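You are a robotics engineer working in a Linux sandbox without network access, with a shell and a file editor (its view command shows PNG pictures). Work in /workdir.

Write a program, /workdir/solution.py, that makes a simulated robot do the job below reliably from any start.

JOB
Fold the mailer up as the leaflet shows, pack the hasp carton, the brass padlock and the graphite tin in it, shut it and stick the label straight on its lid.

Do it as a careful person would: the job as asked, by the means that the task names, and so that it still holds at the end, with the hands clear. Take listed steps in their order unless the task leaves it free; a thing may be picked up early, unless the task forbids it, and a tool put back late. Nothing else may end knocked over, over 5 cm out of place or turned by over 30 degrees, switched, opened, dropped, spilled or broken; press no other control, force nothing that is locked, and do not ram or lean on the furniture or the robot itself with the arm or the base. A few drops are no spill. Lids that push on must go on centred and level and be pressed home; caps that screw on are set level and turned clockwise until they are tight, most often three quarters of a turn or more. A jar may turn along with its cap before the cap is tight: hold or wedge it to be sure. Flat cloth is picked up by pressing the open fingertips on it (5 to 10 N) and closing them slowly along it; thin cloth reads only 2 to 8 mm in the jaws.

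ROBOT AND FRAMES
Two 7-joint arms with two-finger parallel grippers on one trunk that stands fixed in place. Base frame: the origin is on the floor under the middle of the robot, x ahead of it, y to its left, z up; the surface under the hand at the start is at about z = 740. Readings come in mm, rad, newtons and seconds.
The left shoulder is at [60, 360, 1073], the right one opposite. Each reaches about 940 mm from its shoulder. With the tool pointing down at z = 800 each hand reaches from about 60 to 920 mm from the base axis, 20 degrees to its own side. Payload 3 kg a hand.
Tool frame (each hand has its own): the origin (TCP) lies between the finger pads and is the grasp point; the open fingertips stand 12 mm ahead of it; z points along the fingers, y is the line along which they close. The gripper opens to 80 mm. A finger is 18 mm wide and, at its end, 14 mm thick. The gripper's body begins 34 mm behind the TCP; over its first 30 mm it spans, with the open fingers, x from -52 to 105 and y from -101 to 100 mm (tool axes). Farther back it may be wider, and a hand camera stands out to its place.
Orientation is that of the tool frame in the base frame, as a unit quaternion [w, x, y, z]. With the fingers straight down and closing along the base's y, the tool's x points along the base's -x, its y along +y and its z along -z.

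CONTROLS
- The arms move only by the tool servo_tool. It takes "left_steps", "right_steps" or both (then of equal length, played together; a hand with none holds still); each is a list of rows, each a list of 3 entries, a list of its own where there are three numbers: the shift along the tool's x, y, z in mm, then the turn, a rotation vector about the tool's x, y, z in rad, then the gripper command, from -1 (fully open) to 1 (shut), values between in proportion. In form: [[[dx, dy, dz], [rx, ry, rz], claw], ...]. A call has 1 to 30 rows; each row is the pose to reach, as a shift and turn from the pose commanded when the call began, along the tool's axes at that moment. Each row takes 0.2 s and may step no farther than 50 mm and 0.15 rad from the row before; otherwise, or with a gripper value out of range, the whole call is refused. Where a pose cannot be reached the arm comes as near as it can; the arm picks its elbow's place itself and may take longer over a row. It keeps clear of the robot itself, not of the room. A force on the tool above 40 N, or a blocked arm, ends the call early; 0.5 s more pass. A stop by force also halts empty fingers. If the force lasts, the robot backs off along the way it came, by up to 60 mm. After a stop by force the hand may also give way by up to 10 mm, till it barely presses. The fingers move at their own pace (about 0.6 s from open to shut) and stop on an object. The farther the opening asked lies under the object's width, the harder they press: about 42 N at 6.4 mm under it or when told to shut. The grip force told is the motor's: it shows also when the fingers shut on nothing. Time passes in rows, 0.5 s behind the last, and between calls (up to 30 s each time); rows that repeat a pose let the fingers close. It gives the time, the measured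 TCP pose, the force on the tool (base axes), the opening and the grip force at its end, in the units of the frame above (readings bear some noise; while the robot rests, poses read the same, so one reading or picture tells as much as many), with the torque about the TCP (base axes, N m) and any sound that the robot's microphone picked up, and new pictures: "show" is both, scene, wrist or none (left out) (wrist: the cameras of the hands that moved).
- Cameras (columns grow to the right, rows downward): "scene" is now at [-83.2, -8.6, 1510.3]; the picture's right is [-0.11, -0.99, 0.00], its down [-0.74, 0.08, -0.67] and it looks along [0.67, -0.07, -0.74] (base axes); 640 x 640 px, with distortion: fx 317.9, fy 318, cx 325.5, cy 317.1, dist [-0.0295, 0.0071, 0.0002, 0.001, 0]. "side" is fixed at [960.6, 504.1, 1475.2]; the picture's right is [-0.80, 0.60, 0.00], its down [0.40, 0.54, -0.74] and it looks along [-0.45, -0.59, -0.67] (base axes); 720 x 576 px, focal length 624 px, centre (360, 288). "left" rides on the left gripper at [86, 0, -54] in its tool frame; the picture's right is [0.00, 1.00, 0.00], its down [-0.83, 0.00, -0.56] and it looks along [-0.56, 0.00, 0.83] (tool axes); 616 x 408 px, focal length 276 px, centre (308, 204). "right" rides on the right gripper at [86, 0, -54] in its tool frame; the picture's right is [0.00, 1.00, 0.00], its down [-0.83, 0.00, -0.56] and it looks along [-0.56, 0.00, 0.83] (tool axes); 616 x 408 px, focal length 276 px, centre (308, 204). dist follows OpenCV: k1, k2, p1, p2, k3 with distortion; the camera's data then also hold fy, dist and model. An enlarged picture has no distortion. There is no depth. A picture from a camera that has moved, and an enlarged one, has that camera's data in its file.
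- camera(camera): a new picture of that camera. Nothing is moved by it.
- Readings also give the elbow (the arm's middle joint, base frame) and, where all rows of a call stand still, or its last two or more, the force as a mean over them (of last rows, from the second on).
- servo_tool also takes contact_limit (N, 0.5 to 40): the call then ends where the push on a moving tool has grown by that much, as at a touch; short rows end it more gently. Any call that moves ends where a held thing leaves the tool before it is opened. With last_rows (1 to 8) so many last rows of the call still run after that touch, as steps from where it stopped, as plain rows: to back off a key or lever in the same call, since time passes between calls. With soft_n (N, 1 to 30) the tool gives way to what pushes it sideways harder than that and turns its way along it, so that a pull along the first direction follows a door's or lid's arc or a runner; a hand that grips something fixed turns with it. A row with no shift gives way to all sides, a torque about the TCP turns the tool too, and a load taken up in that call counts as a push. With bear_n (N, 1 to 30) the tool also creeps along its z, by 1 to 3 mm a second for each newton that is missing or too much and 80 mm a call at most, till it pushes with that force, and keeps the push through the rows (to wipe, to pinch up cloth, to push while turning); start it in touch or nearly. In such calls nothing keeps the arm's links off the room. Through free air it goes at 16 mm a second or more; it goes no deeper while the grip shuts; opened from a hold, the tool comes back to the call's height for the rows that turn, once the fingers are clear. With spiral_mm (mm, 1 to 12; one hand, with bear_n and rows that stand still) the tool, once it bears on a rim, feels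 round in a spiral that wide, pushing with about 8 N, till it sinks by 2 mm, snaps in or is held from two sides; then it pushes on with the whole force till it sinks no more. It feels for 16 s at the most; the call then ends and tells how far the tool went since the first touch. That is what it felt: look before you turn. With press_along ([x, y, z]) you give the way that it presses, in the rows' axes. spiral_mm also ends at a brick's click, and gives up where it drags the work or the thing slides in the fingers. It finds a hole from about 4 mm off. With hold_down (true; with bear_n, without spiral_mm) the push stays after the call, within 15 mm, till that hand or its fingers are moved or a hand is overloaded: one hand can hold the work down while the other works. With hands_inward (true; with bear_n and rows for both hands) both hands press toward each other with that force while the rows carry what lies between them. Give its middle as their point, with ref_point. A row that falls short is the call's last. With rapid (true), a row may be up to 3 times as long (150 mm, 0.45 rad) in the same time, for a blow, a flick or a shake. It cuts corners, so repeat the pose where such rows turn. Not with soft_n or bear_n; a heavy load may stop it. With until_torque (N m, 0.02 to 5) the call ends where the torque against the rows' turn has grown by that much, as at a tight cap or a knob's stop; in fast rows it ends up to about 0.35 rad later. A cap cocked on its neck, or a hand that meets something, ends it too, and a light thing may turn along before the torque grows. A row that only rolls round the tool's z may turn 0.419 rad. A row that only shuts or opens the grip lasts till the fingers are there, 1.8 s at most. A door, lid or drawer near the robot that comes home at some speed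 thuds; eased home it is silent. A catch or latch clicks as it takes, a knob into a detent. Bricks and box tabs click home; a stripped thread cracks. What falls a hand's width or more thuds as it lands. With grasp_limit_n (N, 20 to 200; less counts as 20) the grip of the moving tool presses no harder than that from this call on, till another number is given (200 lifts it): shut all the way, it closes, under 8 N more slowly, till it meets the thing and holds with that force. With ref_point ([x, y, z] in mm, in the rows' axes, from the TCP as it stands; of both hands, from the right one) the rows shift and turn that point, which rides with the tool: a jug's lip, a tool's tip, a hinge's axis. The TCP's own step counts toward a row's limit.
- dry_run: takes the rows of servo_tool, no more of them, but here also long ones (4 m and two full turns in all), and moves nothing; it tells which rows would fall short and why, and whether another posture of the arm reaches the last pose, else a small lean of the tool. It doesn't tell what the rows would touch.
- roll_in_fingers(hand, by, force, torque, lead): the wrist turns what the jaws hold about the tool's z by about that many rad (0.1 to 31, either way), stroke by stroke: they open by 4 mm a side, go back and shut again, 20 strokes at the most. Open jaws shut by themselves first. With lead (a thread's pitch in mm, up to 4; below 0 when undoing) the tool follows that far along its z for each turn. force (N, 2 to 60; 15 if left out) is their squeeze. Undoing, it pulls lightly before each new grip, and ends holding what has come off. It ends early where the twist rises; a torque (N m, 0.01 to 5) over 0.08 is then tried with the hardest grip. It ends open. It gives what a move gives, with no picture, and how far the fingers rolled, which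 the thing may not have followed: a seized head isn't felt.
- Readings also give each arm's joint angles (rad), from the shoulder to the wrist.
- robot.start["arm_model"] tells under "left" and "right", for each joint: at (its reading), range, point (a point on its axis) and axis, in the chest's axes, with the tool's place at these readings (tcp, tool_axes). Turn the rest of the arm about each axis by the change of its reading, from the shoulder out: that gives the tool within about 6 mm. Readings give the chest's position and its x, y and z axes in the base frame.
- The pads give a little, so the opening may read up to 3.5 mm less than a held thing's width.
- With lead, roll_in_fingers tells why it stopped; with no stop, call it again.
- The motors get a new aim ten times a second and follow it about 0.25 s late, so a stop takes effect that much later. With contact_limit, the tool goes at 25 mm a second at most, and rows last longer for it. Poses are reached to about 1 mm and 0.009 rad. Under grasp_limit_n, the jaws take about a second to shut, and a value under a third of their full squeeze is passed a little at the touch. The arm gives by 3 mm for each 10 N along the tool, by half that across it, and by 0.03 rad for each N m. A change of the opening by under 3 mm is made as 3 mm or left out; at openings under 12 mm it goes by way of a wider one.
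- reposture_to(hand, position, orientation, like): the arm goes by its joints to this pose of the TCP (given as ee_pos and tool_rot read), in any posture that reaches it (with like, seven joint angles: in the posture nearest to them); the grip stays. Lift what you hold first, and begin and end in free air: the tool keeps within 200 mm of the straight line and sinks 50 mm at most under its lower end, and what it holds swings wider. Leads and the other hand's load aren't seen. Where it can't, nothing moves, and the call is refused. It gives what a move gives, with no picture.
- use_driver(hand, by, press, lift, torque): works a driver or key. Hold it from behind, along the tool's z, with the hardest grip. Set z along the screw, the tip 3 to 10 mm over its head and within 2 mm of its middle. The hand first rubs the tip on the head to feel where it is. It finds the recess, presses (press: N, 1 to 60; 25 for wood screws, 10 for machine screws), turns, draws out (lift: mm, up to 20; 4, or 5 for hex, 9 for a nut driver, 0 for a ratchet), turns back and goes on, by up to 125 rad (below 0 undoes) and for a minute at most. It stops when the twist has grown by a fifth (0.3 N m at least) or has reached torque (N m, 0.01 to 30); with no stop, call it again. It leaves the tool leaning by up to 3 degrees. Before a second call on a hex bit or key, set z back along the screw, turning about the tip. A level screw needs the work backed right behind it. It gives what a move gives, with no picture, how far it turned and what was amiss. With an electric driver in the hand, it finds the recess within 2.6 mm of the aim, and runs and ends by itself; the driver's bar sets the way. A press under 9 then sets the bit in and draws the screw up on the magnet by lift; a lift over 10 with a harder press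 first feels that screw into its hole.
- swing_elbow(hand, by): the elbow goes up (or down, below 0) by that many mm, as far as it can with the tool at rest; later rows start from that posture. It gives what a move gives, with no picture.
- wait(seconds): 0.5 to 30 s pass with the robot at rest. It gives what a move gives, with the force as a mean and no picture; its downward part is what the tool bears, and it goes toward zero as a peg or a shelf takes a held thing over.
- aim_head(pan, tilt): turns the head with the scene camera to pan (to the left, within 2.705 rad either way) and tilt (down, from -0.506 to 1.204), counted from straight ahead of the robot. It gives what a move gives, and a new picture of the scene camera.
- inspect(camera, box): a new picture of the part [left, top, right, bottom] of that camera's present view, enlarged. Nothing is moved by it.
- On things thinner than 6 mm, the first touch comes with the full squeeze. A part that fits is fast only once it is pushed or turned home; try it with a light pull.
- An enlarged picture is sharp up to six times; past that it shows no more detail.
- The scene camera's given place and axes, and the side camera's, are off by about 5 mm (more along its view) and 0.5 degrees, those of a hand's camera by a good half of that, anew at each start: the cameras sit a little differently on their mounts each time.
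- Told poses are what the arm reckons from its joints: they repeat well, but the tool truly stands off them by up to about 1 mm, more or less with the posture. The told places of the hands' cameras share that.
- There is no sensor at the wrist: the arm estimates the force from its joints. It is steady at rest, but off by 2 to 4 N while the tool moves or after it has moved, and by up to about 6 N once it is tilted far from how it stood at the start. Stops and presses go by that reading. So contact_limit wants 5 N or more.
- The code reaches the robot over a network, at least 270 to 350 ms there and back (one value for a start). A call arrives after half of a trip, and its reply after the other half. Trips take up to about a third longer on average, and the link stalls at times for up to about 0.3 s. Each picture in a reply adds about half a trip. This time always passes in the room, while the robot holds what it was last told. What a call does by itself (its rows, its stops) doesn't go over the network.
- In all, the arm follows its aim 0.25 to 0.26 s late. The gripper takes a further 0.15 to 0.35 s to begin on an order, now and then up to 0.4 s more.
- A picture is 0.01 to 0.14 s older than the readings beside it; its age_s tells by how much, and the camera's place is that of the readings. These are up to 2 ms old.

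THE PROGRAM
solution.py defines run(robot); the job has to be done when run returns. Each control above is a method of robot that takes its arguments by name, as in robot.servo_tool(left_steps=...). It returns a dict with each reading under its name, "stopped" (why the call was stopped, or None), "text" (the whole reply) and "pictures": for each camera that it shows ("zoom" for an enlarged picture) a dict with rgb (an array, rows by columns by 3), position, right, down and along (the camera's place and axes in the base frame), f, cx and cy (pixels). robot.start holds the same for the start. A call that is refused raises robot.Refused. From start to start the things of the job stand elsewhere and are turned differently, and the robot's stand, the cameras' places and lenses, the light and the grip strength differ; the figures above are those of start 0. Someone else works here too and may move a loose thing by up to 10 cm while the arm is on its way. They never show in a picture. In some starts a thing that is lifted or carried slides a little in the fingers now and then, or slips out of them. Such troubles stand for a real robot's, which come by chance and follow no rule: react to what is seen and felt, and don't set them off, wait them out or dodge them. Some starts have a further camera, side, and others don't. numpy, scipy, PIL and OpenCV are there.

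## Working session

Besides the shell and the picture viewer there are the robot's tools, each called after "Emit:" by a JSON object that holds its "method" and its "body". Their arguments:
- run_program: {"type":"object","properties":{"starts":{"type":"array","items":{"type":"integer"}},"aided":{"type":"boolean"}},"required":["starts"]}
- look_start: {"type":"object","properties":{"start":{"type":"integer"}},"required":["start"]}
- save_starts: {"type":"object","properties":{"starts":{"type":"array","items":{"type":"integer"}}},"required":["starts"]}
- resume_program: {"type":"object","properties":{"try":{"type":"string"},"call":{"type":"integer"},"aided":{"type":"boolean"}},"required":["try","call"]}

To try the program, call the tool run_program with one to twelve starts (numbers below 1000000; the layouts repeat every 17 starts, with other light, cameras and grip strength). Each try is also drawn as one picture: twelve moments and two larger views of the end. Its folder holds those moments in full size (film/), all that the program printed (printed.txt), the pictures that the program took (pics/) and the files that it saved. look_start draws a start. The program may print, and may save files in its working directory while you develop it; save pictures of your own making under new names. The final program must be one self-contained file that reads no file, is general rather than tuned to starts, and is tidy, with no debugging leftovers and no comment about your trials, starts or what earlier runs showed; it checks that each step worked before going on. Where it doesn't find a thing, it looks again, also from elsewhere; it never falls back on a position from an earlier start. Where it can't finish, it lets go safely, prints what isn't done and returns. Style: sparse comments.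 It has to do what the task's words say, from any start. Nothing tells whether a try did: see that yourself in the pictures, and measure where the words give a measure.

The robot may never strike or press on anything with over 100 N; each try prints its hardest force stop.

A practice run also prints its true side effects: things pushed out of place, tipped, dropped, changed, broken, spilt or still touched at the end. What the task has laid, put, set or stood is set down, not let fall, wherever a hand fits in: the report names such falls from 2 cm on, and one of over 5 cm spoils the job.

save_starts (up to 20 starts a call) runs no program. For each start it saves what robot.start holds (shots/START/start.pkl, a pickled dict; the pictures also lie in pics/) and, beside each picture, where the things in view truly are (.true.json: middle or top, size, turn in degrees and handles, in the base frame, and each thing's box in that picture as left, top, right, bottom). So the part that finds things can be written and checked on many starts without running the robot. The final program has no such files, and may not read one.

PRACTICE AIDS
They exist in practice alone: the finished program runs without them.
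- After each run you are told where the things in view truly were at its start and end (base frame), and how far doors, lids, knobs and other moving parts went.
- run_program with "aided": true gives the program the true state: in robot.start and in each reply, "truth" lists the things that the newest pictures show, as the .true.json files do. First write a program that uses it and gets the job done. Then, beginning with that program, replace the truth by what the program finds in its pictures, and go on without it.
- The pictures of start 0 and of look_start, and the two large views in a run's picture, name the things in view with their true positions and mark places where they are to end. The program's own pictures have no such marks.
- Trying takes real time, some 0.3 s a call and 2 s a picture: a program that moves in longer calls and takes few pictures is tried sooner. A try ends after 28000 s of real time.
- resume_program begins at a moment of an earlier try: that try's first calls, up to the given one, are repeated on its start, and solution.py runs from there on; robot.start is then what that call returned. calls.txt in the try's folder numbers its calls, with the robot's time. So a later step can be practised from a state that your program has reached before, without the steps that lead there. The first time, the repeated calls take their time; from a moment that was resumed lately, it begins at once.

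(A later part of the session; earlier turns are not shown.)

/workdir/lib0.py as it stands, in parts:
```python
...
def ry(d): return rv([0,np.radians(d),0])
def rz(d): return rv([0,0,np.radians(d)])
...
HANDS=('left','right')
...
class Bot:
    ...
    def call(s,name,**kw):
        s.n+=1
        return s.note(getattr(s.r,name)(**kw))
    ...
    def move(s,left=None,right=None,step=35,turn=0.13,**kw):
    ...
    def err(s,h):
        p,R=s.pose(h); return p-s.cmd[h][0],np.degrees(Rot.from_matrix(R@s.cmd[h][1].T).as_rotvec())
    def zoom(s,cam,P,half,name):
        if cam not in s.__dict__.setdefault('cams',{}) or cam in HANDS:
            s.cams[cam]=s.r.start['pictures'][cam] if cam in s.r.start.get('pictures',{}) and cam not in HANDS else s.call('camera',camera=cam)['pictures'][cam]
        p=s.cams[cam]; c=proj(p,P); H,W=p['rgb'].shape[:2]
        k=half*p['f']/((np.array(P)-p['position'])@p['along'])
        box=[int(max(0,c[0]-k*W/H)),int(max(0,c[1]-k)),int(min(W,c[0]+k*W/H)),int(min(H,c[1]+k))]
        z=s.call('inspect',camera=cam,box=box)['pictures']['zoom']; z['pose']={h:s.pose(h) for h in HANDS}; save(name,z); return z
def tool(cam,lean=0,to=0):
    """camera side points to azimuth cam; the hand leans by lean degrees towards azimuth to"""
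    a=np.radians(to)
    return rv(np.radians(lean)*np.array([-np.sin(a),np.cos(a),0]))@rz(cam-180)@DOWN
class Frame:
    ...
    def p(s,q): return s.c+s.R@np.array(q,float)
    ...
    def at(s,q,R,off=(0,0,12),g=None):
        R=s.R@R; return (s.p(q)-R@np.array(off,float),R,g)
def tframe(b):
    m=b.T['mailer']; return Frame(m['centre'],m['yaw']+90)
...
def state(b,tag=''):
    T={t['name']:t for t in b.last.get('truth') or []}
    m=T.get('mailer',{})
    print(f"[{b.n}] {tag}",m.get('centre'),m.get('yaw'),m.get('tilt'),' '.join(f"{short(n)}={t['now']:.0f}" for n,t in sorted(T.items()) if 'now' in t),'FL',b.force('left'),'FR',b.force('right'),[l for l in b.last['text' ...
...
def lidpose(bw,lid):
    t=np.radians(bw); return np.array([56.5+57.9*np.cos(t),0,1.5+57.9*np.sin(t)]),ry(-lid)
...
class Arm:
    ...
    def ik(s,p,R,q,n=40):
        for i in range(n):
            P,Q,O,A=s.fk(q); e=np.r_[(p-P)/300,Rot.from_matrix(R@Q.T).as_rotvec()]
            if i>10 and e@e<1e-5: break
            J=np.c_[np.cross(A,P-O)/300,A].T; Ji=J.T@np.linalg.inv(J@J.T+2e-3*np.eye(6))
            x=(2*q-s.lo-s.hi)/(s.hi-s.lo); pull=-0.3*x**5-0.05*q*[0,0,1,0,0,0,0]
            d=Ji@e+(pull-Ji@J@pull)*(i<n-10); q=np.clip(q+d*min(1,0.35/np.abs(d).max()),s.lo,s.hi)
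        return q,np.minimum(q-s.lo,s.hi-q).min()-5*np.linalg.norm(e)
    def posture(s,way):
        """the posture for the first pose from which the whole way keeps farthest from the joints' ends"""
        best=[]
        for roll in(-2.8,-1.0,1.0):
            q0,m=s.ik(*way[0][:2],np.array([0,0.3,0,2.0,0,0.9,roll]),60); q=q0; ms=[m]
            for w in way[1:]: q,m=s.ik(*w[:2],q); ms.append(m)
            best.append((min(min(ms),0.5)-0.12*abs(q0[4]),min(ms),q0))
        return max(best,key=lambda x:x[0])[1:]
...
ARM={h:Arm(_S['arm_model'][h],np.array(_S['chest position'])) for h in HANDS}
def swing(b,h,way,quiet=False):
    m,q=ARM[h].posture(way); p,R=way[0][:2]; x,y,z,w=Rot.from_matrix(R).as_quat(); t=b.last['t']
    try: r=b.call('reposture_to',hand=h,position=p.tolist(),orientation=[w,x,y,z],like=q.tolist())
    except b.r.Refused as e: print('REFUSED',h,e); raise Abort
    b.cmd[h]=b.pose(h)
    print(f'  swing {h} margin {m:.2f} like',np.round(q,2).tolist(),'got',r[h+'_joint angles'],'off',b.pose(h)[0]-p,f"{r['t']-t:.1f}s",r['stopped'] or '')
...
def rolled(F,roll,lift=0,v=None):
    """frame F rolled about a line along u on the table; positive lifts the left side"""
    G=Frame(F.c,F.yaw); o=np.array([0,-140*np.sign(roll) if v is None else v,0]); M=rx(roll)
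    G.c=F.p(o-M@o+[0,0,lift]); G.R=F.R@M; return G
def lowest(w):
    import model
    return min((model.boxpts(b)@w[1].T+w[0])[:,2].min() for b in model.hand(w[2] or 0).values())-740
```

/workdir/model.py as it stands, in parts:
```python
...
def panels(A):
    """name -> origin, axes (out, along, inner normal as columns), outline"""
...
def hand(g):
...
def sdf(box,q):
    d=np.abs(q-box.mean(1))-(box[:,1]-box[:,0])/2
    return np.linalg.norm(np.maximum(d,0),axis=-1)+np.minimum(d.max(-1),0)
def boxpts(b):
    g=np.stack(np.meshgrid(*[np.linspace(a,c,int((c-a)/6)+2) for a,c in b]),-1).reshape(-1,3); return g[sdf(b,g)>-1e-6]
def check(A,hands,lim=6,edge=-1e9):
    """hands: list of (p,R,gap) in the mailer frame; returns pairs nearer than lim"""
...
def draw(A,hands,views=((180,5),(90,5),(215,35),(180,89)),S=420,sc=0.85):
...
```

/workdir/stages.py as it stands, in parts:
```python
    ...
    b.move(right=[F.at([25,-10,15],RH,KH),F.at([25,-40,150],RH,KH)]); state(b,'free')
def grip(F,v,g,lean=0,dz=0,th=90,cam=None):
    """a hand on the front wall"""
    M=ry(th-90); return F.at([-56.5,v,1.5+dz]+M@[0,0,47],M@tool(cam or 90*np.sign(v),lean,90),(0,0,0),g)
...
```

```bash
cd /workdir; python3 - <<'E'
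s=open('/workdir/stages.py').read()
s=s[:s.index('def grip')]+'''def grip(F,v,g,lean=0,dz=0,th=90):
    """a hand on the front wall, leaning outwards by lean"""
    M=ry(th-90); a=90*np.sign(v); return F.at([-56.5,v,1.5+dz]+M@[0,0,47],M@tool(a,lean,a),(0,0,0),g)
def wing(F,bw,lid,g=0,out=0,dz=0):
    o,M=lidpose(bw,lid); return F.at(o+M@[64,-112-out,0]+[0,0,dz],M@rz(20)@tool(0,90,-90),(0,0,0),g)
BACK=((36,0,0),(34,10,16),(30,22,30),(24,42,48),(15,62,60),(6,80,66),(0,98,72))
def backwall(b):
    F=tframe(b); hold=lambda G,g=0,dz=0:grip(G,28,g,-15,dz,88); G=rolled(F,-36)
    b.move(right=[F.at([100,-200,250],tool(180))])
    swing(b,'left',[hold(F,60,110),hold(F),hold(G)])
    swing(b,'right',[wing(G,0,0,80,90),wing(G,0,0)]+[wing(rolled(F,-r),bw,l) for r,bw,l in BACK[2::2]]+[wing(F,138,100)])
    b.move(left=[hold(F,60,30),hold(F,60)]); b.move(left=[hold(F)]); state(b,'pinched')
    b.move(left=[hold(rolled(F,-r)) for r in(6,12,18,24,30,36)]); state(b,'rolled'); print(b.last['left_joint angles'])
    b.move(right=[wing(G,0,0,80)]); b.zoom('side',F.p([60,0,60]),230,'s1')
    b.move(right=[wing(G,0,0)]); state(b,'wing'); print(b.last['right_gripper_width'])
    pts=np.array(BACK,float)
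    for a,c in zip(pts,pts[1:]):
        ks=[a+(c-a)*t for t in(1/3,2/3,1)]
        b.move(right=[wing(rolled(F,-r,1),bw,l) for r,bw,l in ks],left=[hold(rolled(F,-r,1)) for r,bw,l in ks],turn=0.149,step=49); state(b,f'link{c[1]}')
    b.move(right=[wing(F,102,74,dz=-2)],left=[hold(F)]); b.move(left=[hold(F,40)]); b.move(left=[hold(F,40,30),F.at([-120,60,130],tool(90),g=60)]); state(b,'alone')
    for bw,lid in((115,85),(128,95),(138,102),(142,104)):
        b.move(right=[wing(F,bw,lid,dz=-2)],step=6,turn=0.08); state(b,f'link{bw}'); print(b.err('right'))
    b.zoom('side',F.p([0,0,30]),200,'s2')
    b.call('wait',seconds=4); state(b)
    b.move(right=[wing(F,*a) for a in((125,95),(110,85),(95,75),(85,68))],step=10,turn=0.08); state(b,'back')
    b.move(left=[grip(F,68,50,0,30),grip(F,68,50)]); b.move(left=[grip(F,68,0)]); state(b,'held')
    b.move(right=[wing(F,85,68,60)]); b.move(right=[wing(F,85,68,60,50),wing(F,85,68,60,70,60)]); state(b,'free')
    b.zoom('side',F.p([0,0,30]),200,'s3')
'''
open('/workdir/stages.py','w').write(s)
E
cat > tmp/t1.py <<'E'
import sys; sys.path.insert(0,'/workdir')
from stages import *
for c in([500,-77],[520,-200],[480,30],[450,-150]):
    F=Frame(c,0)
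    print([int(lowest(wing(rolled(F,-r),bw,l))) for r,bw,l in BACK+((0,115,85),(0,138,102))])
    print(ARM['right'].posture([wing(rolled(F,-36),0,0,80,90)]+[wing(rolled(F,-r),bw,l) for r,bw,l in BACK]+[wing(F,138,100)]))
    print(ARM['left'].posture([grip(rolled(F,-r),28,0,-15,0,88) for r in (0,36)]))
E
python3 tmp/t1.py
```

```text
[82, 104, 114, 131, 124, 98, 80, 82, 65]
(np.float64(-2.120471643885441), array([ 0.7,  1. , -1. ,  1.5,  1.5,  2. ,  2.1]))
(np.float64(0.5723974871259478), array([ 0.9,  0.6,  0. ,  2. , -0.3,  0.7, -0.5]))
[82, 104, 114, 131, 124, 98, 80, 82, 65]
(np.float64(-1.6866019990500658), array([ 0.4,  1.1, -1.1,  1.3,  1.4,  2.1,  2.1]))
(np.float64(0.8036722494728622), array([ 1. ,  0.8,  0. ,  1.5, -0.2,  1. , -0.5]))
[82, 104, 114, 131, 124, 98, 80, 82, 65]
(np.float64(-2.531005007819652), array([-0.4,  0.7,  0.7,  1.7,  0.6,  1.2, -3.4]))
(np.float64(0.372781636628054), array([ 0.7,  0.4, -0. ,  2.4, -0.4,  0.6, -0.5]))
[82, 104, 114, 131, 124, 98, 80, 82, 65]
(np.float64(-1.2262668384819648), array([ 0.8,  1. , -1.2,  1.7,  1.4,  2.1,  2.1]))
(np.float64(0.6091657456061241), array([ 0.9,  0.6,  0.1,  1.9, -0.3,  0.8, -0.4]))
```

```bash
cd /workdir; python3 - <<'E'
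s=open('/workdir/lib0.py').read()
s=s.replace('''        for roll in(-2.8,-1.0,1.0):
            q0,m=s.ik(*way[0][:2],np.array([0,0.3,0,2.0,0,0.9,roll]),60); q=q0; ms=[m]
''','''        for tw,roll in((a,c) for a in(0,-1.5,1.5) for c in(-2.8,-1.0,1.0)):
            q0,m=s.ik(*way[0][:2],np.array([0,0.3,0,2.0,tw,0.9,roll]),60); q=q0; ms=[m]
            if best and m<max(x[0] for x in best): continue
''')
open('/workdir/lib0.py','w').write(s)
E
sed -i 's/^F=Frame.*//; 3i np.set_printoptions(precision=2)' tmp/t1.py; time python3 tmp/t1.py
```

```text
[82, 104, 114, 131, 124, 98, 80, 82, 65]
(np.float64(-2.1204720560753043), array([ 0.7 ,  0.98, -1.04,  1.5 ,  1.47,  1.99,  2.08]))
(np.float64(0.5839763589933225), array([ 0.94,  0.58, -0.08,  2.02, -0.23,  0.73, -0.52]))
[82, 104, 114, 131, 124, 98, 80, 82, 65]
(np.float64(-1.6866019990500658), array([ 0.43,  1.09, -1.06,  1.29,  1.44,  2.14,  2.08]))
(np.float64(0.8118781389060419), array([ 1.02,  0.85, -0.07,  1.51, -0.15,  0.99, -0.5 ]))
[82, 104, 114, 131, 124, 98, 80, 82, 65]
(np.float64(-2.531005007819643), array([-0.62,  0.95,  1.02,  1.68,  0.22,  1.08, -3.21]))
(np.float64(0.42359568299791023), array([ 1.42,  0.5 , -0.62,  2.37,  0.16,  0.54, -0.88]))
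[82, 104, 114, 131, 124, 98, 80, 82, 65]
(np.float64(-1.2262943690098258), array([ 0.75,  1.  , -1.21,  1.69,  1.42,  2.11,  2.08]))
(np.float64(0.6171009580367124), array([ 1.03,  0.64, -0.03,  1.9 , -0.2 ,  0.82, -0.4 ]))
real	0m2.523s
user	0m2.618s
sys	0m0.047s
```

```bash
cd /workdir; cat > tmp/t1.py <<'E'
import sys; sys.path.insert(0,'/workdir')
from stages import *
np.set_printoptions(precision=2)
F=Frame([500,-77],0)
way=[wing(rolled(F,-36),0,0,80,90)]+[wing(rolled(F,-r),bw,l) for r,bw,l in BACK]+[wing(F,138,100)]
q=np.array([-0.4,0.8,0.1,1.7,-1.5,1.0,-2.4])
for w in way:
    q,m=ARM['right'].ik(*w[:2],q,80); print(w[0],w[1][:,2],w[1][:,0],q,round(m,2))
for h in HANDS: print(ARM[h].lo,ARM[h].hi,ARM[h].at)
E
python3 tmp/t1.py
```

```text
[ 678.4  -212.8   942.24] [-0.34  0.76 -0.55] [ 0.94  0.28 -0.2 ] [-0.76  0.98  1.02  1.6   0.15  1.25 -3.26] 0.38
[ 678.4  -139.99  889.34] [-0.34  0.76 -0.55] [ 0.94  0.28 -0.2 ] [-0.66  1.13  1.04  1.59  0.04  1.1  -3.19] 0.45
[ 675.04 -129.59  905.12] [-0.33  0.73 -0.6 ] [0.9  0.43 0.02] [-0.73  1.22  1.19  1.62 -0.19  1.09 -3.3 ] 0.35
[ 665.61 -127.64  913.8 ] [-0.3   0.73 -0.62] [0.81 0.53 0.24] [-0.82  1.34  1.32  1.7  -0.41  1.06 -3.4 ] 0.24
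[ 642.35 -131.5   922.71] [-0.23  0.76 -0.61] [0.63 0.6  0.5 ] [-0.95  1.47  1.42  1.86 -0.63  1.   -3.58] 0.07
[ 615.68 -152.45  909.59] [-0.17  0.83 -0.53] [0.47 0.54 0.7 ] [-1.12  1.73  1.48  1.99 -0.88  1.01 -3.65] -0.31
[ 592.59 -175.39  882.69] [-0.14  0.9  -0.41] [0.38 0.43 0.82] [-1.28  1.73  1.4   2.1  -0.89  0.94 -3.65] -1.5
[ 568.22 -189.    859.7 ] [-0.11  0.94 -0.33] [0.29 0.34 0.89] [-1.43  1.73  1.31  2.2  -0.93  0.88 -3.65] -2.54
[ 502.36 -189.    843.27] [ 0.06  0.94 -0.34] [-0.16  0.34  0.93] [-1.72  1.73  1.06  2.48 -1.28  0.66 -3.65] -4.19
[-2.86 -1.73 -2.86  0.1  -2.86 -0.58 -3.65] [2.86 1.73 2.86 3.04 2.86 3.12 2.08] [-0.01 -0.29  0.09  2.52  0.03  0.91  0.06]
[-2.86 -1.73 -2.86  0.1  -2.86 -0.58 -3.65] [2.86 1.73 2.86 3.04 2.86 3.12 2.08] [ 0.3   0.19  0.1   1.98 -0.02  0.97  0.41]
```

```bash
cd /workdir; cat > tmp/t1.py <<'E'
import sys; sys.path.insert(0,'/workdir')
from stages import *
np.set_printoptions(precision=2)
def wing(F,bw,lid,a,s,cam):
    o,M=lidpose(bw,lid); return F.at(o+M@[64,112*s,0],M@rz(a*s)@tool(cam,90,90*s),(0,0,0),0)
for c in([500,-77],[520,-200],[480,30],[450,-150]):
  F=Frame(c,0)
  for h,s in(('left',1),('right',-1)):
    for a,cam in((-15,180),(-28,180),(12,0)):
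        way=[wing(rolled(F,r*s),bw,l,a,s,cam) for r,bw,l in BACK+((0,138,100),)]
        m,q=ARM[h].posture(way)
        print(c,h,a,cam,round(m,2),q,[int(lowest(w)) for w in way])
E
python3 tmp/t1.py
```

```text
[500, -77] left -15 180 0.63 [-0.16  0.94  0.69  1.51  0.55  0.91 -0.19] [83, 103, 112, 128, 103, 59, 25, 7]
[500, -77] left -28 180 0.67 [-0.05  1.06  0.59  1.21  0.5   1.29 -0.13] [79, 103, 116, 135, 125, 79, 44, 27]
[500, -77] left 12 0 -1.53 [0.4  0.64 0.07 1.77 1.57 0.63 2.08] [84, 94, 100, 113, 100, 66, 27, 14]
[500, -77] right -15 180 0.64 [-0.37  0.81  0.61  1.66  0.59  1.08 -0.37] [83, 103, 112, 128, 103, 59, 25, 7]
[500, -77] right -28 180 0.59 [-0.26  0.93  0.51  1.39  0.51  1.41 -0.3 ] [79, 103, 116, 135, 125, 79, 44, 27]
[500, -77] right 12 0 -0.95 [ 0.31  0.52 -0.13  1.96  1.52  0.88  2.08] [84, 94, 100, 113, 100, 66, 27, 14]
[520, -200] left -15 180 0.55 [0.12 1.18 0.68 1.08 0.43 0.94 0.01] [83, 103, 112, 128, 103, 59, 25, 7]
[520, -200] left -28 180 0.17 [0.27 1.35 0.55 0.64 0.47 1.38 0.06] [79, 103, 116, 135, 125, 79, 44, 27]
[520, -200] left 12 0 -2.33 [ 0.56  1.41 -0.42  0.46 -1.79 -0.58  0.04] [84, 94, 100, 113, 100, 66, 27, 14]
[520, -200] right -15 180 0.71 [-0.5   0.84  0.55  1.55  0.51  1.27 -0.43] [83, 103, 112, 128, 103, 59, 25, 7]
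[520, -200] right -28 180 0.68 [-0.38  0.99  0.46  1.24  0.43  1.61 -0.37] [79, 103, 116, 135, 125, 79, 44, 27]
[520, -200] right 12 0 -0.78 [ 0.3   0.58 -0.38  1.91  1.45  1.13  2.08] [84, 94, 100, 113, 100, 66, 27, 14]
[480, 30] left -15 180 0.6 [-0.33  0.78  0.64  1.73  0.63  1.   -0.36] [83, 103, 112, 128, 103, 59, 25, 7]
[480, 30] left -28 180 0.56 [-0.22  0.89  0.54  1.48  0.55  1.32 -0.29] [79, 103, 116, 135, 125, 79, 44, 27]
[480, 30] left 12 0 -0.91 [0.28 0.5  0.02 1.99 1.55 0.76 2.08] [84, 94, 100, 113, 100, 66, 27, 14]
[480, 30] right -15 180 0.6 [-0.24  0.84  0.68  1.67  0.62  0.92 -0.29] [83, 103, 112, 128, 103, 59, 25, 7]
[480, 30] right -28 180 0.61 [-0.14  0.94  0.57  1.42  0.54  1.27 -0.22] [79, 103, 116, 135, 125, 79, 44, 27]
[480, 30] right 12 0 -1.1 [0.3  0.55 0.12 1.91 1.57 0.66 2.08] [84, 94, 100, 113, 100, 66, 27, 14]
[450, -150] left -15 180 0.55 [-0.07  0.91  0.73  1.61  0.6   0.76 -0.17] [83, 103, 112, 128, 103, 59, 25, 7]
[450, -150] left -28 180 0.65 [ 0.02  1.    0.63  1.36  0.55  1.12 -0.11] [79, 103, 116, 135, 125, 79, 44, 27]
[450, -150] left 12 0 -1.3 [0.31 0.66 0.37 1.78 1.59 0.4  2.08] [84, 94, 100, 113, 100, 66, 27, 14]
[450, -150] right -15 180 0.53 [-0.47  0.64  0.54  1.88  0.67  1.14 -0.53] [83, 103, 112, 128, 103, 59, 25, 7]
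[450, -150] right -28 180 0.45 [-0.37  0.75  0.46  1.66  0.55  1.41 -0.45] [79, 103, 116, 135, 125, 79, 44, 27]
[450, -150] right 12 0 -0.4 [ 0.21  0.39 -0.14  2.16  1.48  0.94  2.08] [84, 94, 100, 113, 100, 66, 27, 14]
```

```bash
cd /workdir; sed -i 's/M@rz(20)@tool(0,90,-90)/M@rz(30)@tool(180,90,-90)/' stages.py; grep -n "rz(30)" stages.py; cat solution.py
```

```text
28:    o,M=lidpose(bw,lid); return F.at(o+M@[64,-112-out,0]+[0,0,dz],M@rz(30)@tool(180,90,-90),(0,0,0),g)
import sys; sys.path.insert(0,'/workdir')
from stages import *
@dev
def run(b):
    sync(b); backwall(b); mark(b,'back')
```

Emit:
{"method": "resume_program", "body": {"try": "025_start16", "call": 16, "aided": true}}

```text
start 16: the program ran to its end; ended at 80 s after 21 calls; force stops 1, the hardest at 40 N; side effects: lo box right dust is still touched; picture: runs/027_start16/film.png
truly, at the start (base frame, mm): mailer middle [541.0, -78.0, 741.0], turned -81.0 degrees; hasp carton middle [680.0, 253.0, 757.0], turned -69.0 degrees; mailer inside top [545.0, -78.0, 743.0], turned -81.0 degrees; brass padlock middle [613.0, 232.0, 757.0], turned 12.0 degrees; graphite tin middle [749.0, 275.0, 757.0], turned -72.0 degrees; label middle [675.0, -374.0, 816.0], turned -122.0 degrees; mailer right back ear middle [641.0, -179.0, 741.0], turned to 0.0 degrees (shut 90.0, open 0.0); mailer right lid wing middle [725.0, -155.0, 741.0], turned to 0.0 degrees (shut 90.0, open 0.0); mailer right wall top middle [564.0, -231.0, 741.0], turned to 0.0 degrees (shut 90.0, open 0.0); mailer right outer wall middle [559.0, -199.0, 741.0], turned to -0.0 degrees (shut 90.0, open 0.0); mailer right inner wall middle [569.0, -263.0, 741.0], turned to 0.0 degrees (shut 90.0, open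 0.0); mailer back wall middle [625.0, -65.0, 741.0], turned to -0.0 degrees (shut 90.0, open 0.0); label feeder middle [725.0, -405.0, 777.0], turned -122.0 degrees; order board middle [680.0, 253.0, 744.0], turned -72.0 degrees; mailer lid middle [708.0, -53.0, 741.0], turned to -0.0 degrees (shut 90.0, open 0.0); mailer right front ear middle [475.0, -204.0, 741.0], turned to -0.0 degrees (shut 90.0, open 0.0)
truly, at the end (base frame, mm): mailer middle [465.0, -71.0, 745.0], turned -91.0 degrees; hasp carton middle [680.0, 253.0, 757.0], turned -69.0 degrees; mailer inside top [469.0, -72.0, 747.0], turned -91.0 degrees; brass padlock middle [613.0, 232.0, 757.0], turned 12.0 degrees; graphite tin middle [749.0, 275.0, 757.0], turned -72.0 degrees; label middle [675.0, -374.0, 816.0], turned -122.0 degrees; mailer right lid wing middle [520.0, -181.0, 854.0], turned to -1.0 degrees (shut 90.0, open 0.0); mailer right back ear middle [521.0, -189.0, 768.0], turned to -0.2 degrees (shut 90.0, open 0.0); mailer lid middle [522.0, -77.0, 858.0], turned to 12.4 degrees (shut 90.0, open 0.0); mailer left front ear middle [406.0, 44.0, 777.0], turned to -1.1 degrees (shut 90.0, open 0.0); mailer front wall middle [403.0, -71.0, 774.0], turned to 79.7 degrees (shut 90.0, open 0.0); mailer right outer wall middle [462.0, -194.0, 741.0], turned to 2.3 degrees (shut 90.0, open 0.0); mailer tuck flap middle [514.0, -81.0, 937.0], turned to -0.0 degrees (shut 90.0, open 0.0); mailer right wall top middle [461.0, -226.0, 742.0], turned to 0.4 degrees (shut 90.0, open 0.0); mailer back wall middle [524.0, -74.0, 774.0], turned to 83.4 degrees (shut 90.0, open 0.0); mailer right inner wall middle [460.0, -258.0, 742.0], turned to 0.0 degrees (shut 90.0, open 0.0)
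truly, parts that move: mailer right back ear turns from 90 (shut) to 0 (open) degrees: 0 at the start, -0.2 to 0 on the way, -0.2 at the end; mailer right lid wing turns from 90 (shut) to 0 (open) degrees: 0 at the start, -4.7 to 2.4 on the way, -1 at the end; mailer right wall top turns from 90 (shut) to 0 (open) degrees: 0 at the start, 0 to 0.4 on the way, 0.4 at the end; mailer right outer wall turns from 90 (shut) to 0 (open) degrees: -0 at the start, -0 to 2.3 on the way, 2.3 at the end; mailer right inner wall turns from 90 (shut) to 0 (open) degrees: 0 at the start, 0 to 0 on the way, 0 at the end; mailer back wall turns from 90 (shut) to 0 (open) degrees: -0 at the start, -0.3 to 91.5 on the way, 83.4 at the end; mailer lid turns from 90 (shut) to 0 (open) degrees: -0 at the start, -14.9 to 22.4 on the way, 12.4 at the end; mailer right front ear turns from 90 (shut) to 0 (open) degrees: -0 at the start, -3.3 to -0 on the way, -1.1 at the end
```

```bash
cd /workdir; ./lg; ./mont 3 480 's?.png'
```

```text
 swing left margin 0.58 like [0.92, 0.36, -0.05, 2.03, -0.22, 0.94, -0.55] got [0.894, 0.358, -0.026, 2.032, -0.225, 0.948, -0.546] off [-0.5 -0.4 -0.6] 3.5s 
 swing right margin 0.59 like [-0.32, 0.84, 0.44, 1.36, 0.52, 1.61, -0.33] got [-0.314, 0.845, 0.44, 1.353, 0.522, 1.614, -0.326] off [ 0.2 1. -0.2] 2.4s 
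[5] pinched [501, -76, 742] -90 0 FW=88 RFE=-1 FL [-0.4 1. -0.6] FR [ 0.7 -1.6 -0.2] 
[6] rolled [502, -48, 824] -90 34 FW=88 LIW=10 LOW=3 LWT=21 RFE=-1 FL [-0.6 -2.3 6.7] FR [ 1.6 -0.9 0.5] 
[0.126, 0.347, 0.613, 2.464, 0.382, 0.136, -1.246]
[10] wing [502, -47, 824] -90 34 FW=88 LOW=3 LWT=21 RFE=-1 RLW=2 FL [-0.2 -1.2 4.5] FR [ 1. -0.9 0.8] 
2.6
[11] link10 [502, -49, 822] -90 32 BW=5 FW=90 LOW=3 LWT=20 L=8 RFE=-1 RLW=2 FL [ 1.2 -1.9 2.5] FR [-0.5 0.1 0.3] 
[12] link22 [500, -53, 815] -90 28 BW=10 FW=94 LOW=2 LWT=17 L=13 RFE=-1 RLW=2 FL [-0.9 -0.6 -0.6] FR [1.1 0.1 0.5] 
[13] link42 [497, -58, 806] -90 24 BW=14 FW=101 LFE=-1 LOW=2 LWT=14 L=22 RFE=-1 RLW=2 FL [-5. 1.8 -3.1] FR [ 5.6 -1.3 3.5] 
[14] link62 [496, -67, 784] -91 16 BW=36 FW=100 LFE=-1 LOW=1 LWT=9 L=16 RFE=-1 RLW=2 FL [-6.3 2.8 -2.7] FR [ 6.5 -3.1 3.9] 
[15] link80 [497, -72, 760] -90 8 BW=61 FW=96 LFE=-1 LOW=1 LWT=9 RFE=-1 RLW=2 FL [-5.2 4. -2.9] FR [ 7.9 -4. 3.4] 
[16] link98 [498, -76, 745] -91 2 BW=86 FW=91 LBE=1 LFE=-1 LOW=1 L=-12 RLW=1 ROW=1 FL [-4.7 6.6 4.2] FR [ 6.9 -3.8 2.8] 
[19] alone [476, -68, 743] -95 2 BW=68 FW=80 LFE=-1 L=4 RLW=-5 FL [0.8 0.8 0.4] FR [ 1.7 -0.6 1.2] 
[20] link115 [470, -69, 744] -94 2 BW=76 FW=80 LFE=-1 L=10 RLW=-4 ROW=2 FL [0. 0.7 0.6] FR [ 3.2 -0.5 8.8] 
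(([ 1.3, -2.2, 2.6]), ([ 0.1, -0.5, -0.3]))
 stopped: stopped in row 4 (right hand): the force on the tool passed its limit at 40 N (the readings are from after the
[21] ABORT [465, -71, 745] -91 2 BW=83 FW=80 LFE=-1 L=12 RLW=-1 ROW=2 FL [0.8 0.3 0. ] FR [ 1.8 -0.5 2.3] 
```

```bash
cd /workdir; python3 - <<'E'
s=open('/workdir/stages.py').read()
s=s[:s.index('def grip')]+'''def grip(F,v,g,lean=0,dz=0,th=90,s=1):
    """a hand (s: 1 left, -1 right) on the front wall, leaning outwards by lean"""
    M=ry(th-90); return F.at([-56.5,v,1.5+dz]+M@[0,0,47],M@tool(90*s,lean,90*s),(0,0,0),g)
def wing(F,bw,lid,g=0,out=0,dz=0,du=0):
    o,M=lidpose(bw,lid); return F.at(o+M@[64,-112-out,0]+[du,0,dz],M@rz(30)@tool(180,90,-90),(0,0,0),g)
BACK=np.array(((36,0,0,0,86),(34,10,16,-1,86),(30,22,30,-2,86),(24,42,48,-3,86),(15,62,60,-3,85),(6,80,70,-3,82),(0,98,78,-3,78),(0,115,86,-3,75),(0,128,92,-3,73),(0,138,96,-3,72)),float)
def backwall(b):
    F=tframe(b); hold=lambda G,g=0,dz=0,th=86:grip(G,-60,g,-10,dz,th); G=rolled(F,-36)
    def both(k):
        G=rolled(F,-k[0]); return hold(G,th=k[4]),wing(G,k[1],k[2],du=k[3])
    def link(ks):
        w=[both(k) for k in ks]; b.move(left=[x[0] for x in w],right=[x[1] for x in w],turn=0.149,step=49)
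    b.move(right=[F.at([100,-200,250],tool(180))])
    swing(b,'left',[hold(F,60,110)]+[both(k)[0] for k in BACK[::3]])
    swing(b,'right',[wing(G,0,0,80,90)]+[both(k)[1] for k in BACK[::3]])
    b.move(left=[hold(F,60,30),hold(F,60)]); b.move(left=[hold(F)]); state(b,'pinched')
    b.move(left=[hold(rolled(F,-r)) for r in(6,12,18,24,30,36)]); state(b,'rolled'); print(b.last['left_joint angles'])
    b.move(right=[wing(G,0,0,80)]); b.zoom('side',F.p([60,0,60]),230,'s1')
    b.move(right=[wing(G,0,0)]); state(b,'wing'); print(b.last['right_gripper_width'])
    for a,c in zip(BACK,BACK[1:]):
        link([a+(c-a)*t for t in(1/3,2/3,1)]); state(b,f'link{c[1]}')
    b.zoom('side',F.p([0,0,30]),200,'s2')
    b.call('wait',seconds=4); state(b)
    end=np.array([0,83,64,0,80]); link([BACK[-1]+(end-BACK[-1])*t for t in np.arange(1,9)/8]); state(b,'back')
    b.move(left=[hold(F,40,0,80)]); b.move(left=[hold(F,40,25,80),grip(F,68,40,0,25,85),grip(F,68,40,0,0,85)]); b.move(left=[grip(F,68,0,0,0,85),grip(F,68,0)]); state(b,'held')
    b.move(right=[wing(F,83,64,60)]); b.move(right=[wing(F,83,64,60,50),wing(F,83,64,60,70,60)]); state(b,'free')
    b.zoom('side',F.p([0,0,30]),200,'s3')
'''
open('/workdir/stages.py','w').write(s)
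E
```

```text
(no output)
```

Emit:
{"method": "resume_program", "body": {"try": "025_start16", "call": 16, "aided": true}}

```text
start 16: the program ran to its end; ended at 92 s after 28 calls; force stops 0; side effects: lo box front is still touched; picture: runs/028_start16/film.png
truly, at the start (base frame, mm): mailer middle [541.0, -78.0, 741.0], turned -81.0 degrees; hasp carton middle [680.0, 253.0, 757.0], turned -69.0 degrees; mailer inside top [545.0, -78.0, 743.0], turned -81.0 degrees; brass padlock middle [613.0, 232.0, 757.0], turned 12.0 degrees; graphite tin middle [749.0, 275.0, 757.0], turned -72.0 degrees; label middle [675.0, -374.0, 816.0], turned -122.0 degrees; mailer right back ear middle [641.0, -179.0, 741.0], turned to 0.0 degrees (shut 90.0, open 0.0); mailer right lid wing middle [725.0, -155.0, 741.0], turned to 0.0 degrees (shut 90.0, open 0.0); mailer right wall top middle [564.0, -231.0, 741.0], turned to 0.0 degrees (shut 90.0, open 0.0); mailer right outer wall middle [559.0, -199.0, 741.0], turned to -0.0 degrees (shut 90.0, open 0.0); mailer right inner wall middle [569.0, -263.0, 741.0], turned to 0.0 degrees (shut 90.0, open 0.0); mailer back wall middle [625.0, -65.0, 741.0], turned to -0.0 degrees (shut 90.0, open 0.0); label feeder middle [725.0, -405.0, 777.0], turned -122.0 degrees; order board middle [680.0, 253.0, 744.0], turned -72.0 degrees; mailer lid middle [708.0, -53.0, 741.0], turned to -0.0 degrees (shut 90.0, open 0.0); mailer right front ear middle [475.0, -204.0, 741.0], turned to -0.0 degrees (shut 90.0, open 0.0)
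truly, at the end (base frame, mm): mailer middle [500.0, -69.0, 742.0], turned -90.0 degrees; hasp carton middle [680.0, 253.0, 757.0], turned -69.0 degrees; mailer inside top [504.0, -69.0, 744.0], turned -90.0 degrees; brass padlock middle [613.0, 232.0, 757.0], turned 12.0 degrees; graphite tin middle [749.0, 275.0, 757.0], turned -72.0 degrees; label middle [675.0, -374.0, 816.0], turned -122.0 degrees; mailer left front ear middle [443.0, 46.0, 770.0], turned to -0.6 degrees (shut 90.0, open 0.0); mailer front wall middle [444.0, -69.0, 771.0], turned to 89.8 degrees (shut 90.0, open 0.0); mailer left outer wall middle [500.0, 54.0, 742.0], turned to 0.5 degrees (shut 90.0, open 0.0); mailer right lid wing middle [611.0, -171.0, 842.0], turned to -0.4 degrees (shut 90.0, open 0.0); mailer left wall top middle [500.0, 86.0, 742.0], turned to 7.5 degrees (shut 90.0, open 0.0); mailer left back ear middle [567.0, 46.0, 767.0], turned to 0.7 degrees (shut 90.0, open 0.0); mailer back wall middle [568.0, -69.0, 769.0], turned to 68.4 degrees (shut 90.0, open 0.0); mailer left inner wall middle [500.0, 117.0, 747.0], turned to 1.3 degrees (shut 90.0, open 0.0); mailer right back ear middle [568.0, -183.0, 769.0], turned to -0.8 degrees (shut 90.0, open 0.0); mailer right front ear middle [443.0, -184.0, 771.0], turned to -1.1 degrees (shut 90.0, open 0.0)
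truly, parts that move: mailer right back ear turns from 90 (shut) to 0 (open) degrees: 0 at the start, -0.8 to 0 on the way, -0.8 at the end; mailer right lid wing turns from 90 (shut) to 0 (open) degrees: 0 at the start, -0.4 to 0 on the way, -0.4 at the end; mailer right wall top turns from 90 (shut) to 0 (open) degrees: 0 at the start, 0 to 0 on the way, 0 at the end; mailer right outer wall turns from 90 (shut) to 0 (open) degrees: -0 at the start, -0 to 1.1 on the way, 0.7 at the end; mailer right inner wall turns from 90 (shut) to 0 (open) degrees: 0 at the start, 0 to 0 on the way, 0 at the end; mailer back wall turns from 90 (shut) to 0 (open) degrees: -0 at the start, -0.3 to 127.2 on the way, 68.4 at the end; mailer lid turns from 90 (shut) to 0 (open) degrees: -0 at the start, -29.3 to 18.8 on the way, -13.5 at the end; mailer right front ear turns from 90 (shut) to 0 (open) degrees: -0 at the start, -1.1 to -0 on the way, -1.1 at the end
```

```bash
cd /workdir; ./lg; ./mont 3 480 's?.png'
```

```text
 swing left margin 0.72 like [1.18, 0.5, -0.25, 1.83, -0.05, 0.92, -0.58] got [1.143, 0.501, -0.209, 1.829, -0.072, 0.925, -0.562] off [-0.1 0. -0.1] 4.0s 
 swing right margin 0.60 like [-0.32, 0.84, 0.44, 1.36, 0.52, 1.61, -0.33] got [-0.309, 0.84, 0.433, 1.354, 0.524, 1.614, -0.332] off [ 0.4 0.4 -0.1] 2.4s 
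[5] pinched [500, -77, 742] -90 0 FW=86 RFE=-1 FL [-0.7 0.1 1. ] FR [ 0.2 -1.2 0.9] 
[6] rolled [501, -47, 825] -90 34 FW=86 LOW=3 RFE=-1 FL [ 0.8 -0.7 2.8] FR [1. 0.5 0.4] 
[0.494, 0.283, 0.382, 2.334, 0.688, 0.211, -1.36]
[10] wing [501, -46, 825] -90 34 FW=86 L=-1 RFE=-1 FL [0.7 0.7 0.5] FR [ 1.1 -0.8 0.8] 
2.6
[11] link10 [500, -48, 822] -90 32 BW=5 FW=89 L=8 RFE=-1 FL [ 1. -0.4 -0.6] FR [ 1.8 -1.2 0.2] 
[12] link22 [498, -53, 815] -89 28 BW=11 FW=92 L=14 RFE=-1 FL [-4.1 -0.2 -1. ] FR [5.9 0.3 0.7] 
[13] link42 [495, -59, 804] -90 24 BW=21 FW=97 LFE=-1 L=19 RFE=-1 FL [-6.7 0.6 -2.8] FR [8.3 0.4 3.5] 
[14] link62 [495, -69, 781] -89 14 BW=51 FW=91 LFE=-1 L=6 RFE=-1 FL [-4.9 2.4 -2.8] FR [ 6.4 -1.9 4.1] 
[15] link80 [495, -73, 758] -89 6 BW=71 FW=88 LFE=-1 L=-3 RFE=-1 FL [-5.5 2.8 -1. ] FR [ 6.6 -1.7 2.8] 
[16] link98 [496, -76, 744] -89 1 BW=92 FW=81 LFE=-1 L=-12 RFE=-1 ROW=1 FL [-7.1 5.4 4.1] FR [ 7.4 -3.9 2.5] 
[17] link115 [496, -76, 743] -89 1 BW=109 FW=77 LFE=-1 L=-21 RFE=-1 ROW=1 FL [-4.7 5. 3.3] FR [ 8.4 -2.4 2.3] 
[18] link128 [496, -76, 743] -89 1 BW=122 FW=75 LFE=-1 L=-27 RFE=-1 ROW=1 FL [-7. 5.1 2.6] FR [ 6.8 -4.3 1.5] 
[19] link138 [496, -76, 743] -89 1 BW=127 FW=71 LFE=-1 L=-29 RBE=-1 RFE=-1 ROW=1 FL [-9.9 4.4 3. ] FR [16.9 -1.8 15.6] 
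[21] [496, -76, 743] -89 1 BW=127 FW=71 LFE=-1 L=-29 RBE=-1 RFE=-1 ROW=1 FL [-11. 4.9 3.8] FR [15.6 -2.7 15.2] 
[22] back [500, -75, 744] -89 1 BW=82 FW=81 LFE=-1 L=-18 RBE=-1 RFE=-1 ROW=1 FL [-1.9 3.2 3.6] FR [ 0.7 -2.4 1.3] 
[25] held [498, -72, 743] -91 1 BW=78 FW=91 LBE=1 LFE=-1 LIW=1 LWT=8 L=-14 RBE=-1 FL [-1. -2.1 0.4] FR [1. 2.2 0.6] 
[27] free [500, -69, 742] -90 1 BW=68 FW=90 LBE=1 LFE=-1 LIW=1 LWT=8 RBE=-1 RFE=-1 FL [0.2 0.5 0.4] FR [ 1. -0.2 1. ] 
MARK back 28
```

View /workdir/tmp/a.png

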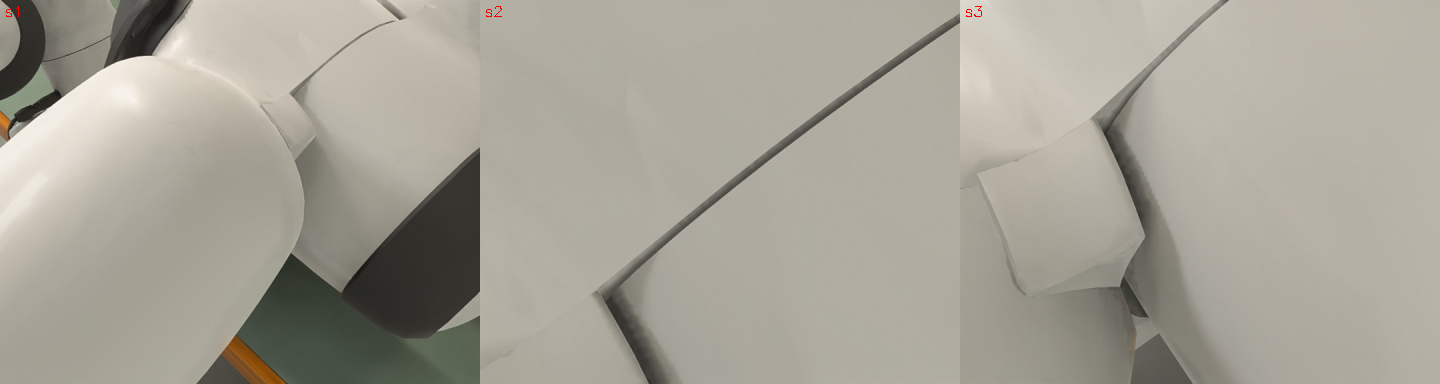

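```bash
cd /workdir; cat > tmp/t1.py <<'E'
import sys; sys.path.insert(0,'/workdir')
from stages import *
import model
F=Frame([0,0],0); loc=lambda w:(w[0]-[0,0,740],w[1],w[2] or 3)
hs=[loc(grip(F,-60,0,-10,0,72)),loc(wing(F,138,96,du=-3))]
A=dict(FW=72,BW=132,L=-36)
print(model.check(A,hs,lim=12))
cv2.imwrite('tmp/a.png',model.draw(A,hs,S=380,sc=0.75))
E
python3 tmp/t1.py
```

```text
h1.tip--RLW:-8 h0.body-L:-5 h0.body-RLW:-5 h1.strut--RLW:-4 h1.strut2--RLW:-2 h0.tip--FW:-0 h0.tip+-FW:0 h1.body-RLW:4 h0.strut--FW:4 h0.strut+-FW:4 h0.body2-RLW:4 h0.body2-L:5 h0.strut2--FW:6 h0.strut2+-FW:6 h0.body-TF:6 h0.body2-TF:7 h1.tip+-RLW:8 HH body-tip+:10 h1.strut+-RLW:12
```

View /workdir/tmp/a.png

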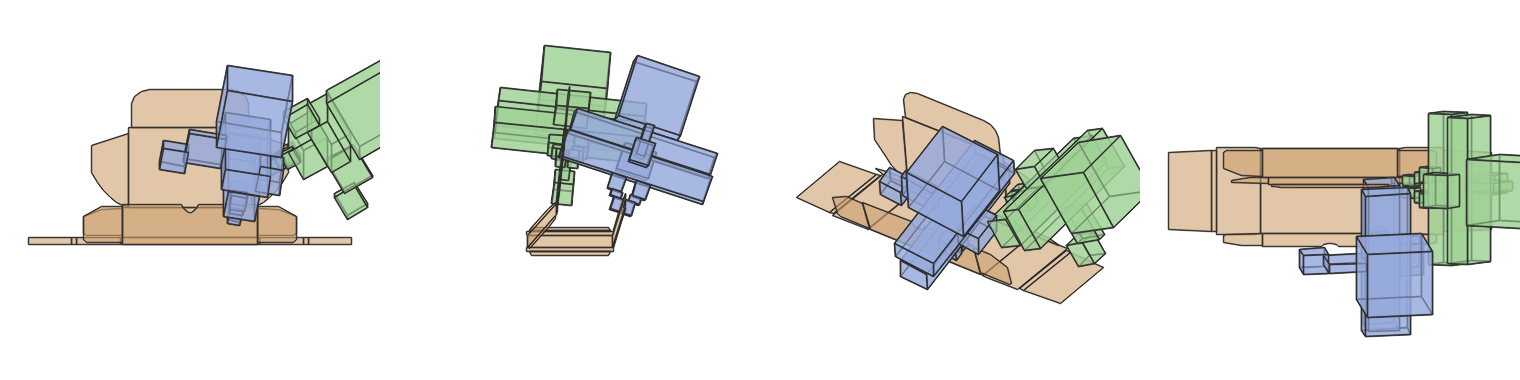

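```bash
cd /workdir
cat > tmp/ear.py <<'E'
import sys; sys.path.insert(0,'/workdir')
from stages import *
import model
from model import panels,pts,hand,sdf,boxpts
F=Frame([0,0],0); loc=lambda w:(w[0]-[0,0,740],w[1],w[2] or 3)
HOLD=loc(grip(F,68,0)); HP=np.vstack([boxpts(b)@HOLD[1].T+HOLD[0] for n,b in hand(3).items() if n[:3] in('bod','lin','dar')])[::3]
def dist(H,p,R,W): 
    q=(W-p)@R; return min(sdf(b,q).min() for b in H.values())-1.5
def evalu(ear,cam,lean,to,g,r,h,cfgs,ths,verbose=False):
    R=tool(cam,lean,to); H=hand(g); s=1 if R[1,1]>0 else -1
    if abs(R[1,1])<0.5: s=1 if R[0,1]>0 else -1
    off=np.array([0,s*(g/2+6.6),6]); worst=99
    for A in cfgs:
        for th in ths:
            P=panels({**A,ear:th}); o,M,poly=P[ear]; W={n:o_+pts(pl)[::2]@M_[:,:2].T for n,(o_,M_,pl) in P.items() if n[0]!='L' or n=='L'}
            d=32
            for i in range(6):
                p=o+M@[r,h,-d]-R@off; e=dist(H,p,R,W[ear]); d-=e
                if abs(e)<0.3: break
            cl={n:dist(H,p,R,w) for n,w in W.items() if n!=ear}; cl['hold']=dist(H,p,R,HP)-14
            n=min(cl,key=cl.get); worst=min(worst,cl[n])
            if verbose: print(A,th,f'd={d:.1f}',n,round(cl[n]),p+R@off)
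            elif worst<-6: return worst
    return worst
if __name__=='__main__':
    cf=[dict(FW=90,BW=70,L=-14),dict(FW=90,BW=84,L=-14)]; res=[]
    for cam in(180,150,210,120):
        for lean,to in((0,0),(20,-90),(35,-90),(20,-135),(35,-135),(45,-110),(20,180),(30,-160)):
            for g in(0,40,80):
                res.append((evalu('RBE',cam,lean,to,g,40,30,cf,(0,150,75,35,115)),cam,lean,to,g))
    for x in sorted(res)[::-1][:14]: print(x)
E
time python3 tmp/ear.py
```

```text
(np.float64(-5.093579669663988), 210, 35, -135, 80)
(np.float64(-7.111356980120242), 180, 35, -135, 0)
(np.float64(-7.111356980120249), 180, 35, -135, 40)
(np.float64(-7.111356980120256), 180, 35, -135, 80)
(np.float64(-7.156709900218175), 210, 35, -90, 40)
(np.float64(-7.200915547245058), 120, 35, -90, 80)
(np.float64(-7.9289813410686065), 210, 45, -110, 0)
(np.float64(-8.08087266214439), 210, 20, -135, 40)
(np.float64(-8.080872662144397), 210, 20, -135, 80)
(np.float64(-8.085377470122623), 210, 20, -90, 40)
(np.float64(-8.085377470122626), 210, 20, -90, 80)
(np.float64(-8.085377470122634), 210, 20, -90, 0)
(np.float64(-8.165826392548794), 180, 45, -110, 0)
(np.float64(-9.52714461971783), 210, 45, -110, 40)
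real	0m2.112s
user	0m1.732s
sys	0m0.120s
```

```bash
cd /workdir; cat > tmp/ear2.py <<'E'
import sys; sys.path.insert(0,'/workdir/tmp')
from ear import *
ear=sys.argv[1]; other={'RBE':{},'RFE':{'RBE':88}}[ear]
cf=[dict(FW=90,BW=70,L=-14,**other),dict(FW=90,BW=83,L=-14,**other)]
ths=(0,40,75,115,150); C={}
for i,A in enumerate(cf):
    for th in ths:
        P=panels({**A,ear:th}); W={n:o_+pts(pl)[::2]@M_[:,:2].T for n,(o_,M_,pl) in P.items() if n[0]!='L' or n=='L'}
        O=np.vstack([w for n,w in W.items() if n!=ear]); O=O[O[:,1]<20]; O=O[(O[:,2]>5)|(np.arange(len(O))%3==0)]
        C[i,th]=(P[ear],W[ear],O)
def ori(cam,lu,lv): return tool(cam,np.hypot(lu,lv),np.degrees(np.arctan2(lv,lu)))
def one(x,th,v=False):
    cam,lu,lv,g,r,h=x; R=ori(cam,lu,lv); H=hand(g); off=np.array([0,g/2+6.6,6]); worst=[]
    for i in range(2):
        (o,M,_),E,O=C[i,th]; d=32
        for k in range(6):
            p=o+M@[r,h,-d]-R@off; e=dist(H,p,R,E); d-=e
            if abs(e)<0.3: break
        tipd=min(sdf(H[n],(E-p)@R).min() for n in('tip+','strut+'))-1.5
        worst+=[dist(H,p,R,O),dist(H,p,R,HP)-14,12-3*tipd]
        if v: print(th,f'd={d:.1f}',np.round(worst[-3:]),p+R@off)
    return min(worst)
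lo=np.array([90,-40,-50,0,34,18]); hi=np.array([290,30,10,80,44,36])
def cost(X):
    s=[one(X[0]+(X[1]-X[0])*th/150,th) for th in ths]
    return -min(min(s),12)-0.1*np.mean(np.minimum(s,12))+0.02*np.abs(X[0]-X[1])[:4].sum()
rng=np.random.default_rng(int(sys.argv[2])); import time; t=time.time()
pop=[np.tile(lo+(hi-lo)*rng.random(6),(2,1)) for i in range(40)]; cs=[cost(X) for X in pop]
while time.time()-t<100:
    i,a,c=rng.choice(40,3,replace=False); best=pop[int(np.argmin(cs))]
    X=pop[i]+0.5*(best-pop[i])*rng.random()+0.6*(pop[a]-pop[c])+rng.normal(0,0.02,(2,6))*(hi-lo); X=np.clip(np.where(rng.random((2,6))<0.8,X,pop[i]),lo,hi); k=cost(X)
    if k<cs[i]: pop[i],cs[i]=X,k
X=pop[int(np.argmin(cs))]; print(ear,min(cs)); print(X)
for th in ths: one(X[0]+(X[1]-X[0])*th/150,th,True)
E
(OMP_NUM_THREADS=1 python3 tmp/ear2.py RBE 0 > tmp/o1 & OMP_NUM_THREADS=1 python3 tmp/ear2.py RFE 0 > tmp/o2; wait); cat tmp/o1 tmp/o2
```

```text
RBE -5.878515019912772
[[217.3  -2.  -46.4   4.1  43.7  34.5]
 [156.8 -16.1 -19.    0.   41.8  34.2]]
0 d=19.7 [ 10. 125.  11.] [  87.1 -133.7   27.1]
0 d=16.8 [ 10. 122.  12.] [  77.5 -133.7   33.7]
40 d=11.3 [17. 96. 12.] [  50.4 -130.4   40.3]
40 d=12.8 [ 8. 95. 11.] [  43.  -131.4   37.8]
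75 d=10.9 [20. 61. 12.] [  32.1 -111.7   46.9]
75 d=10.8 [12. 58. 12.] [  22.5 -111.6   40.3]
115 d=11.8 [19. 35. 12.] [ 27.5 -83.   48.5]
115 d=11.3 [16. 28. 12.] [ 17.9 -82.5  40.8]
150 d=12.2 [15.  7. 11.] [ 38.5 -60.   44.5]
150 d=13.6 [10.  7. 11.] [ 28.1 -60.7  39.5]
RFE -12.549746248706484
[[138.7   2.1  -9.9  80.   38.9  36. ]
 [141.    5.8  -5.2  80.   40.2  36. ]]
0 d=15.9 [23. 83. 12.] [ -72.5 -128.9   37.5]
0 d=15.9 [23. 83. 12.] [ -72.5 -128.9   37.5]
40 d=13.2 [26. 83. 12.] [ -41.4 -128.6   37.5]
40 d=13.2 [27. 83. 12.] [ -41.4 -128.6   37.5]
75 d=14.2 [16. 70. 12.] [ -22.  -114.    37.5]
75 d=14.2 [17. 70. 12.] [ -22.  -114.    37.5]
115 d=12.5 [16. 46. 12.] [-15.  -84.5  37.5]
115 d=12.5 [12. 46. 12.] [-15.  -84.5  37.5]
150 d=11.5 [17. 19. 12.] [-26.4 -60.9  37.5]
150 d=11.5 [17. 19. 12.] [-26.4 -60.9  37.5]
```

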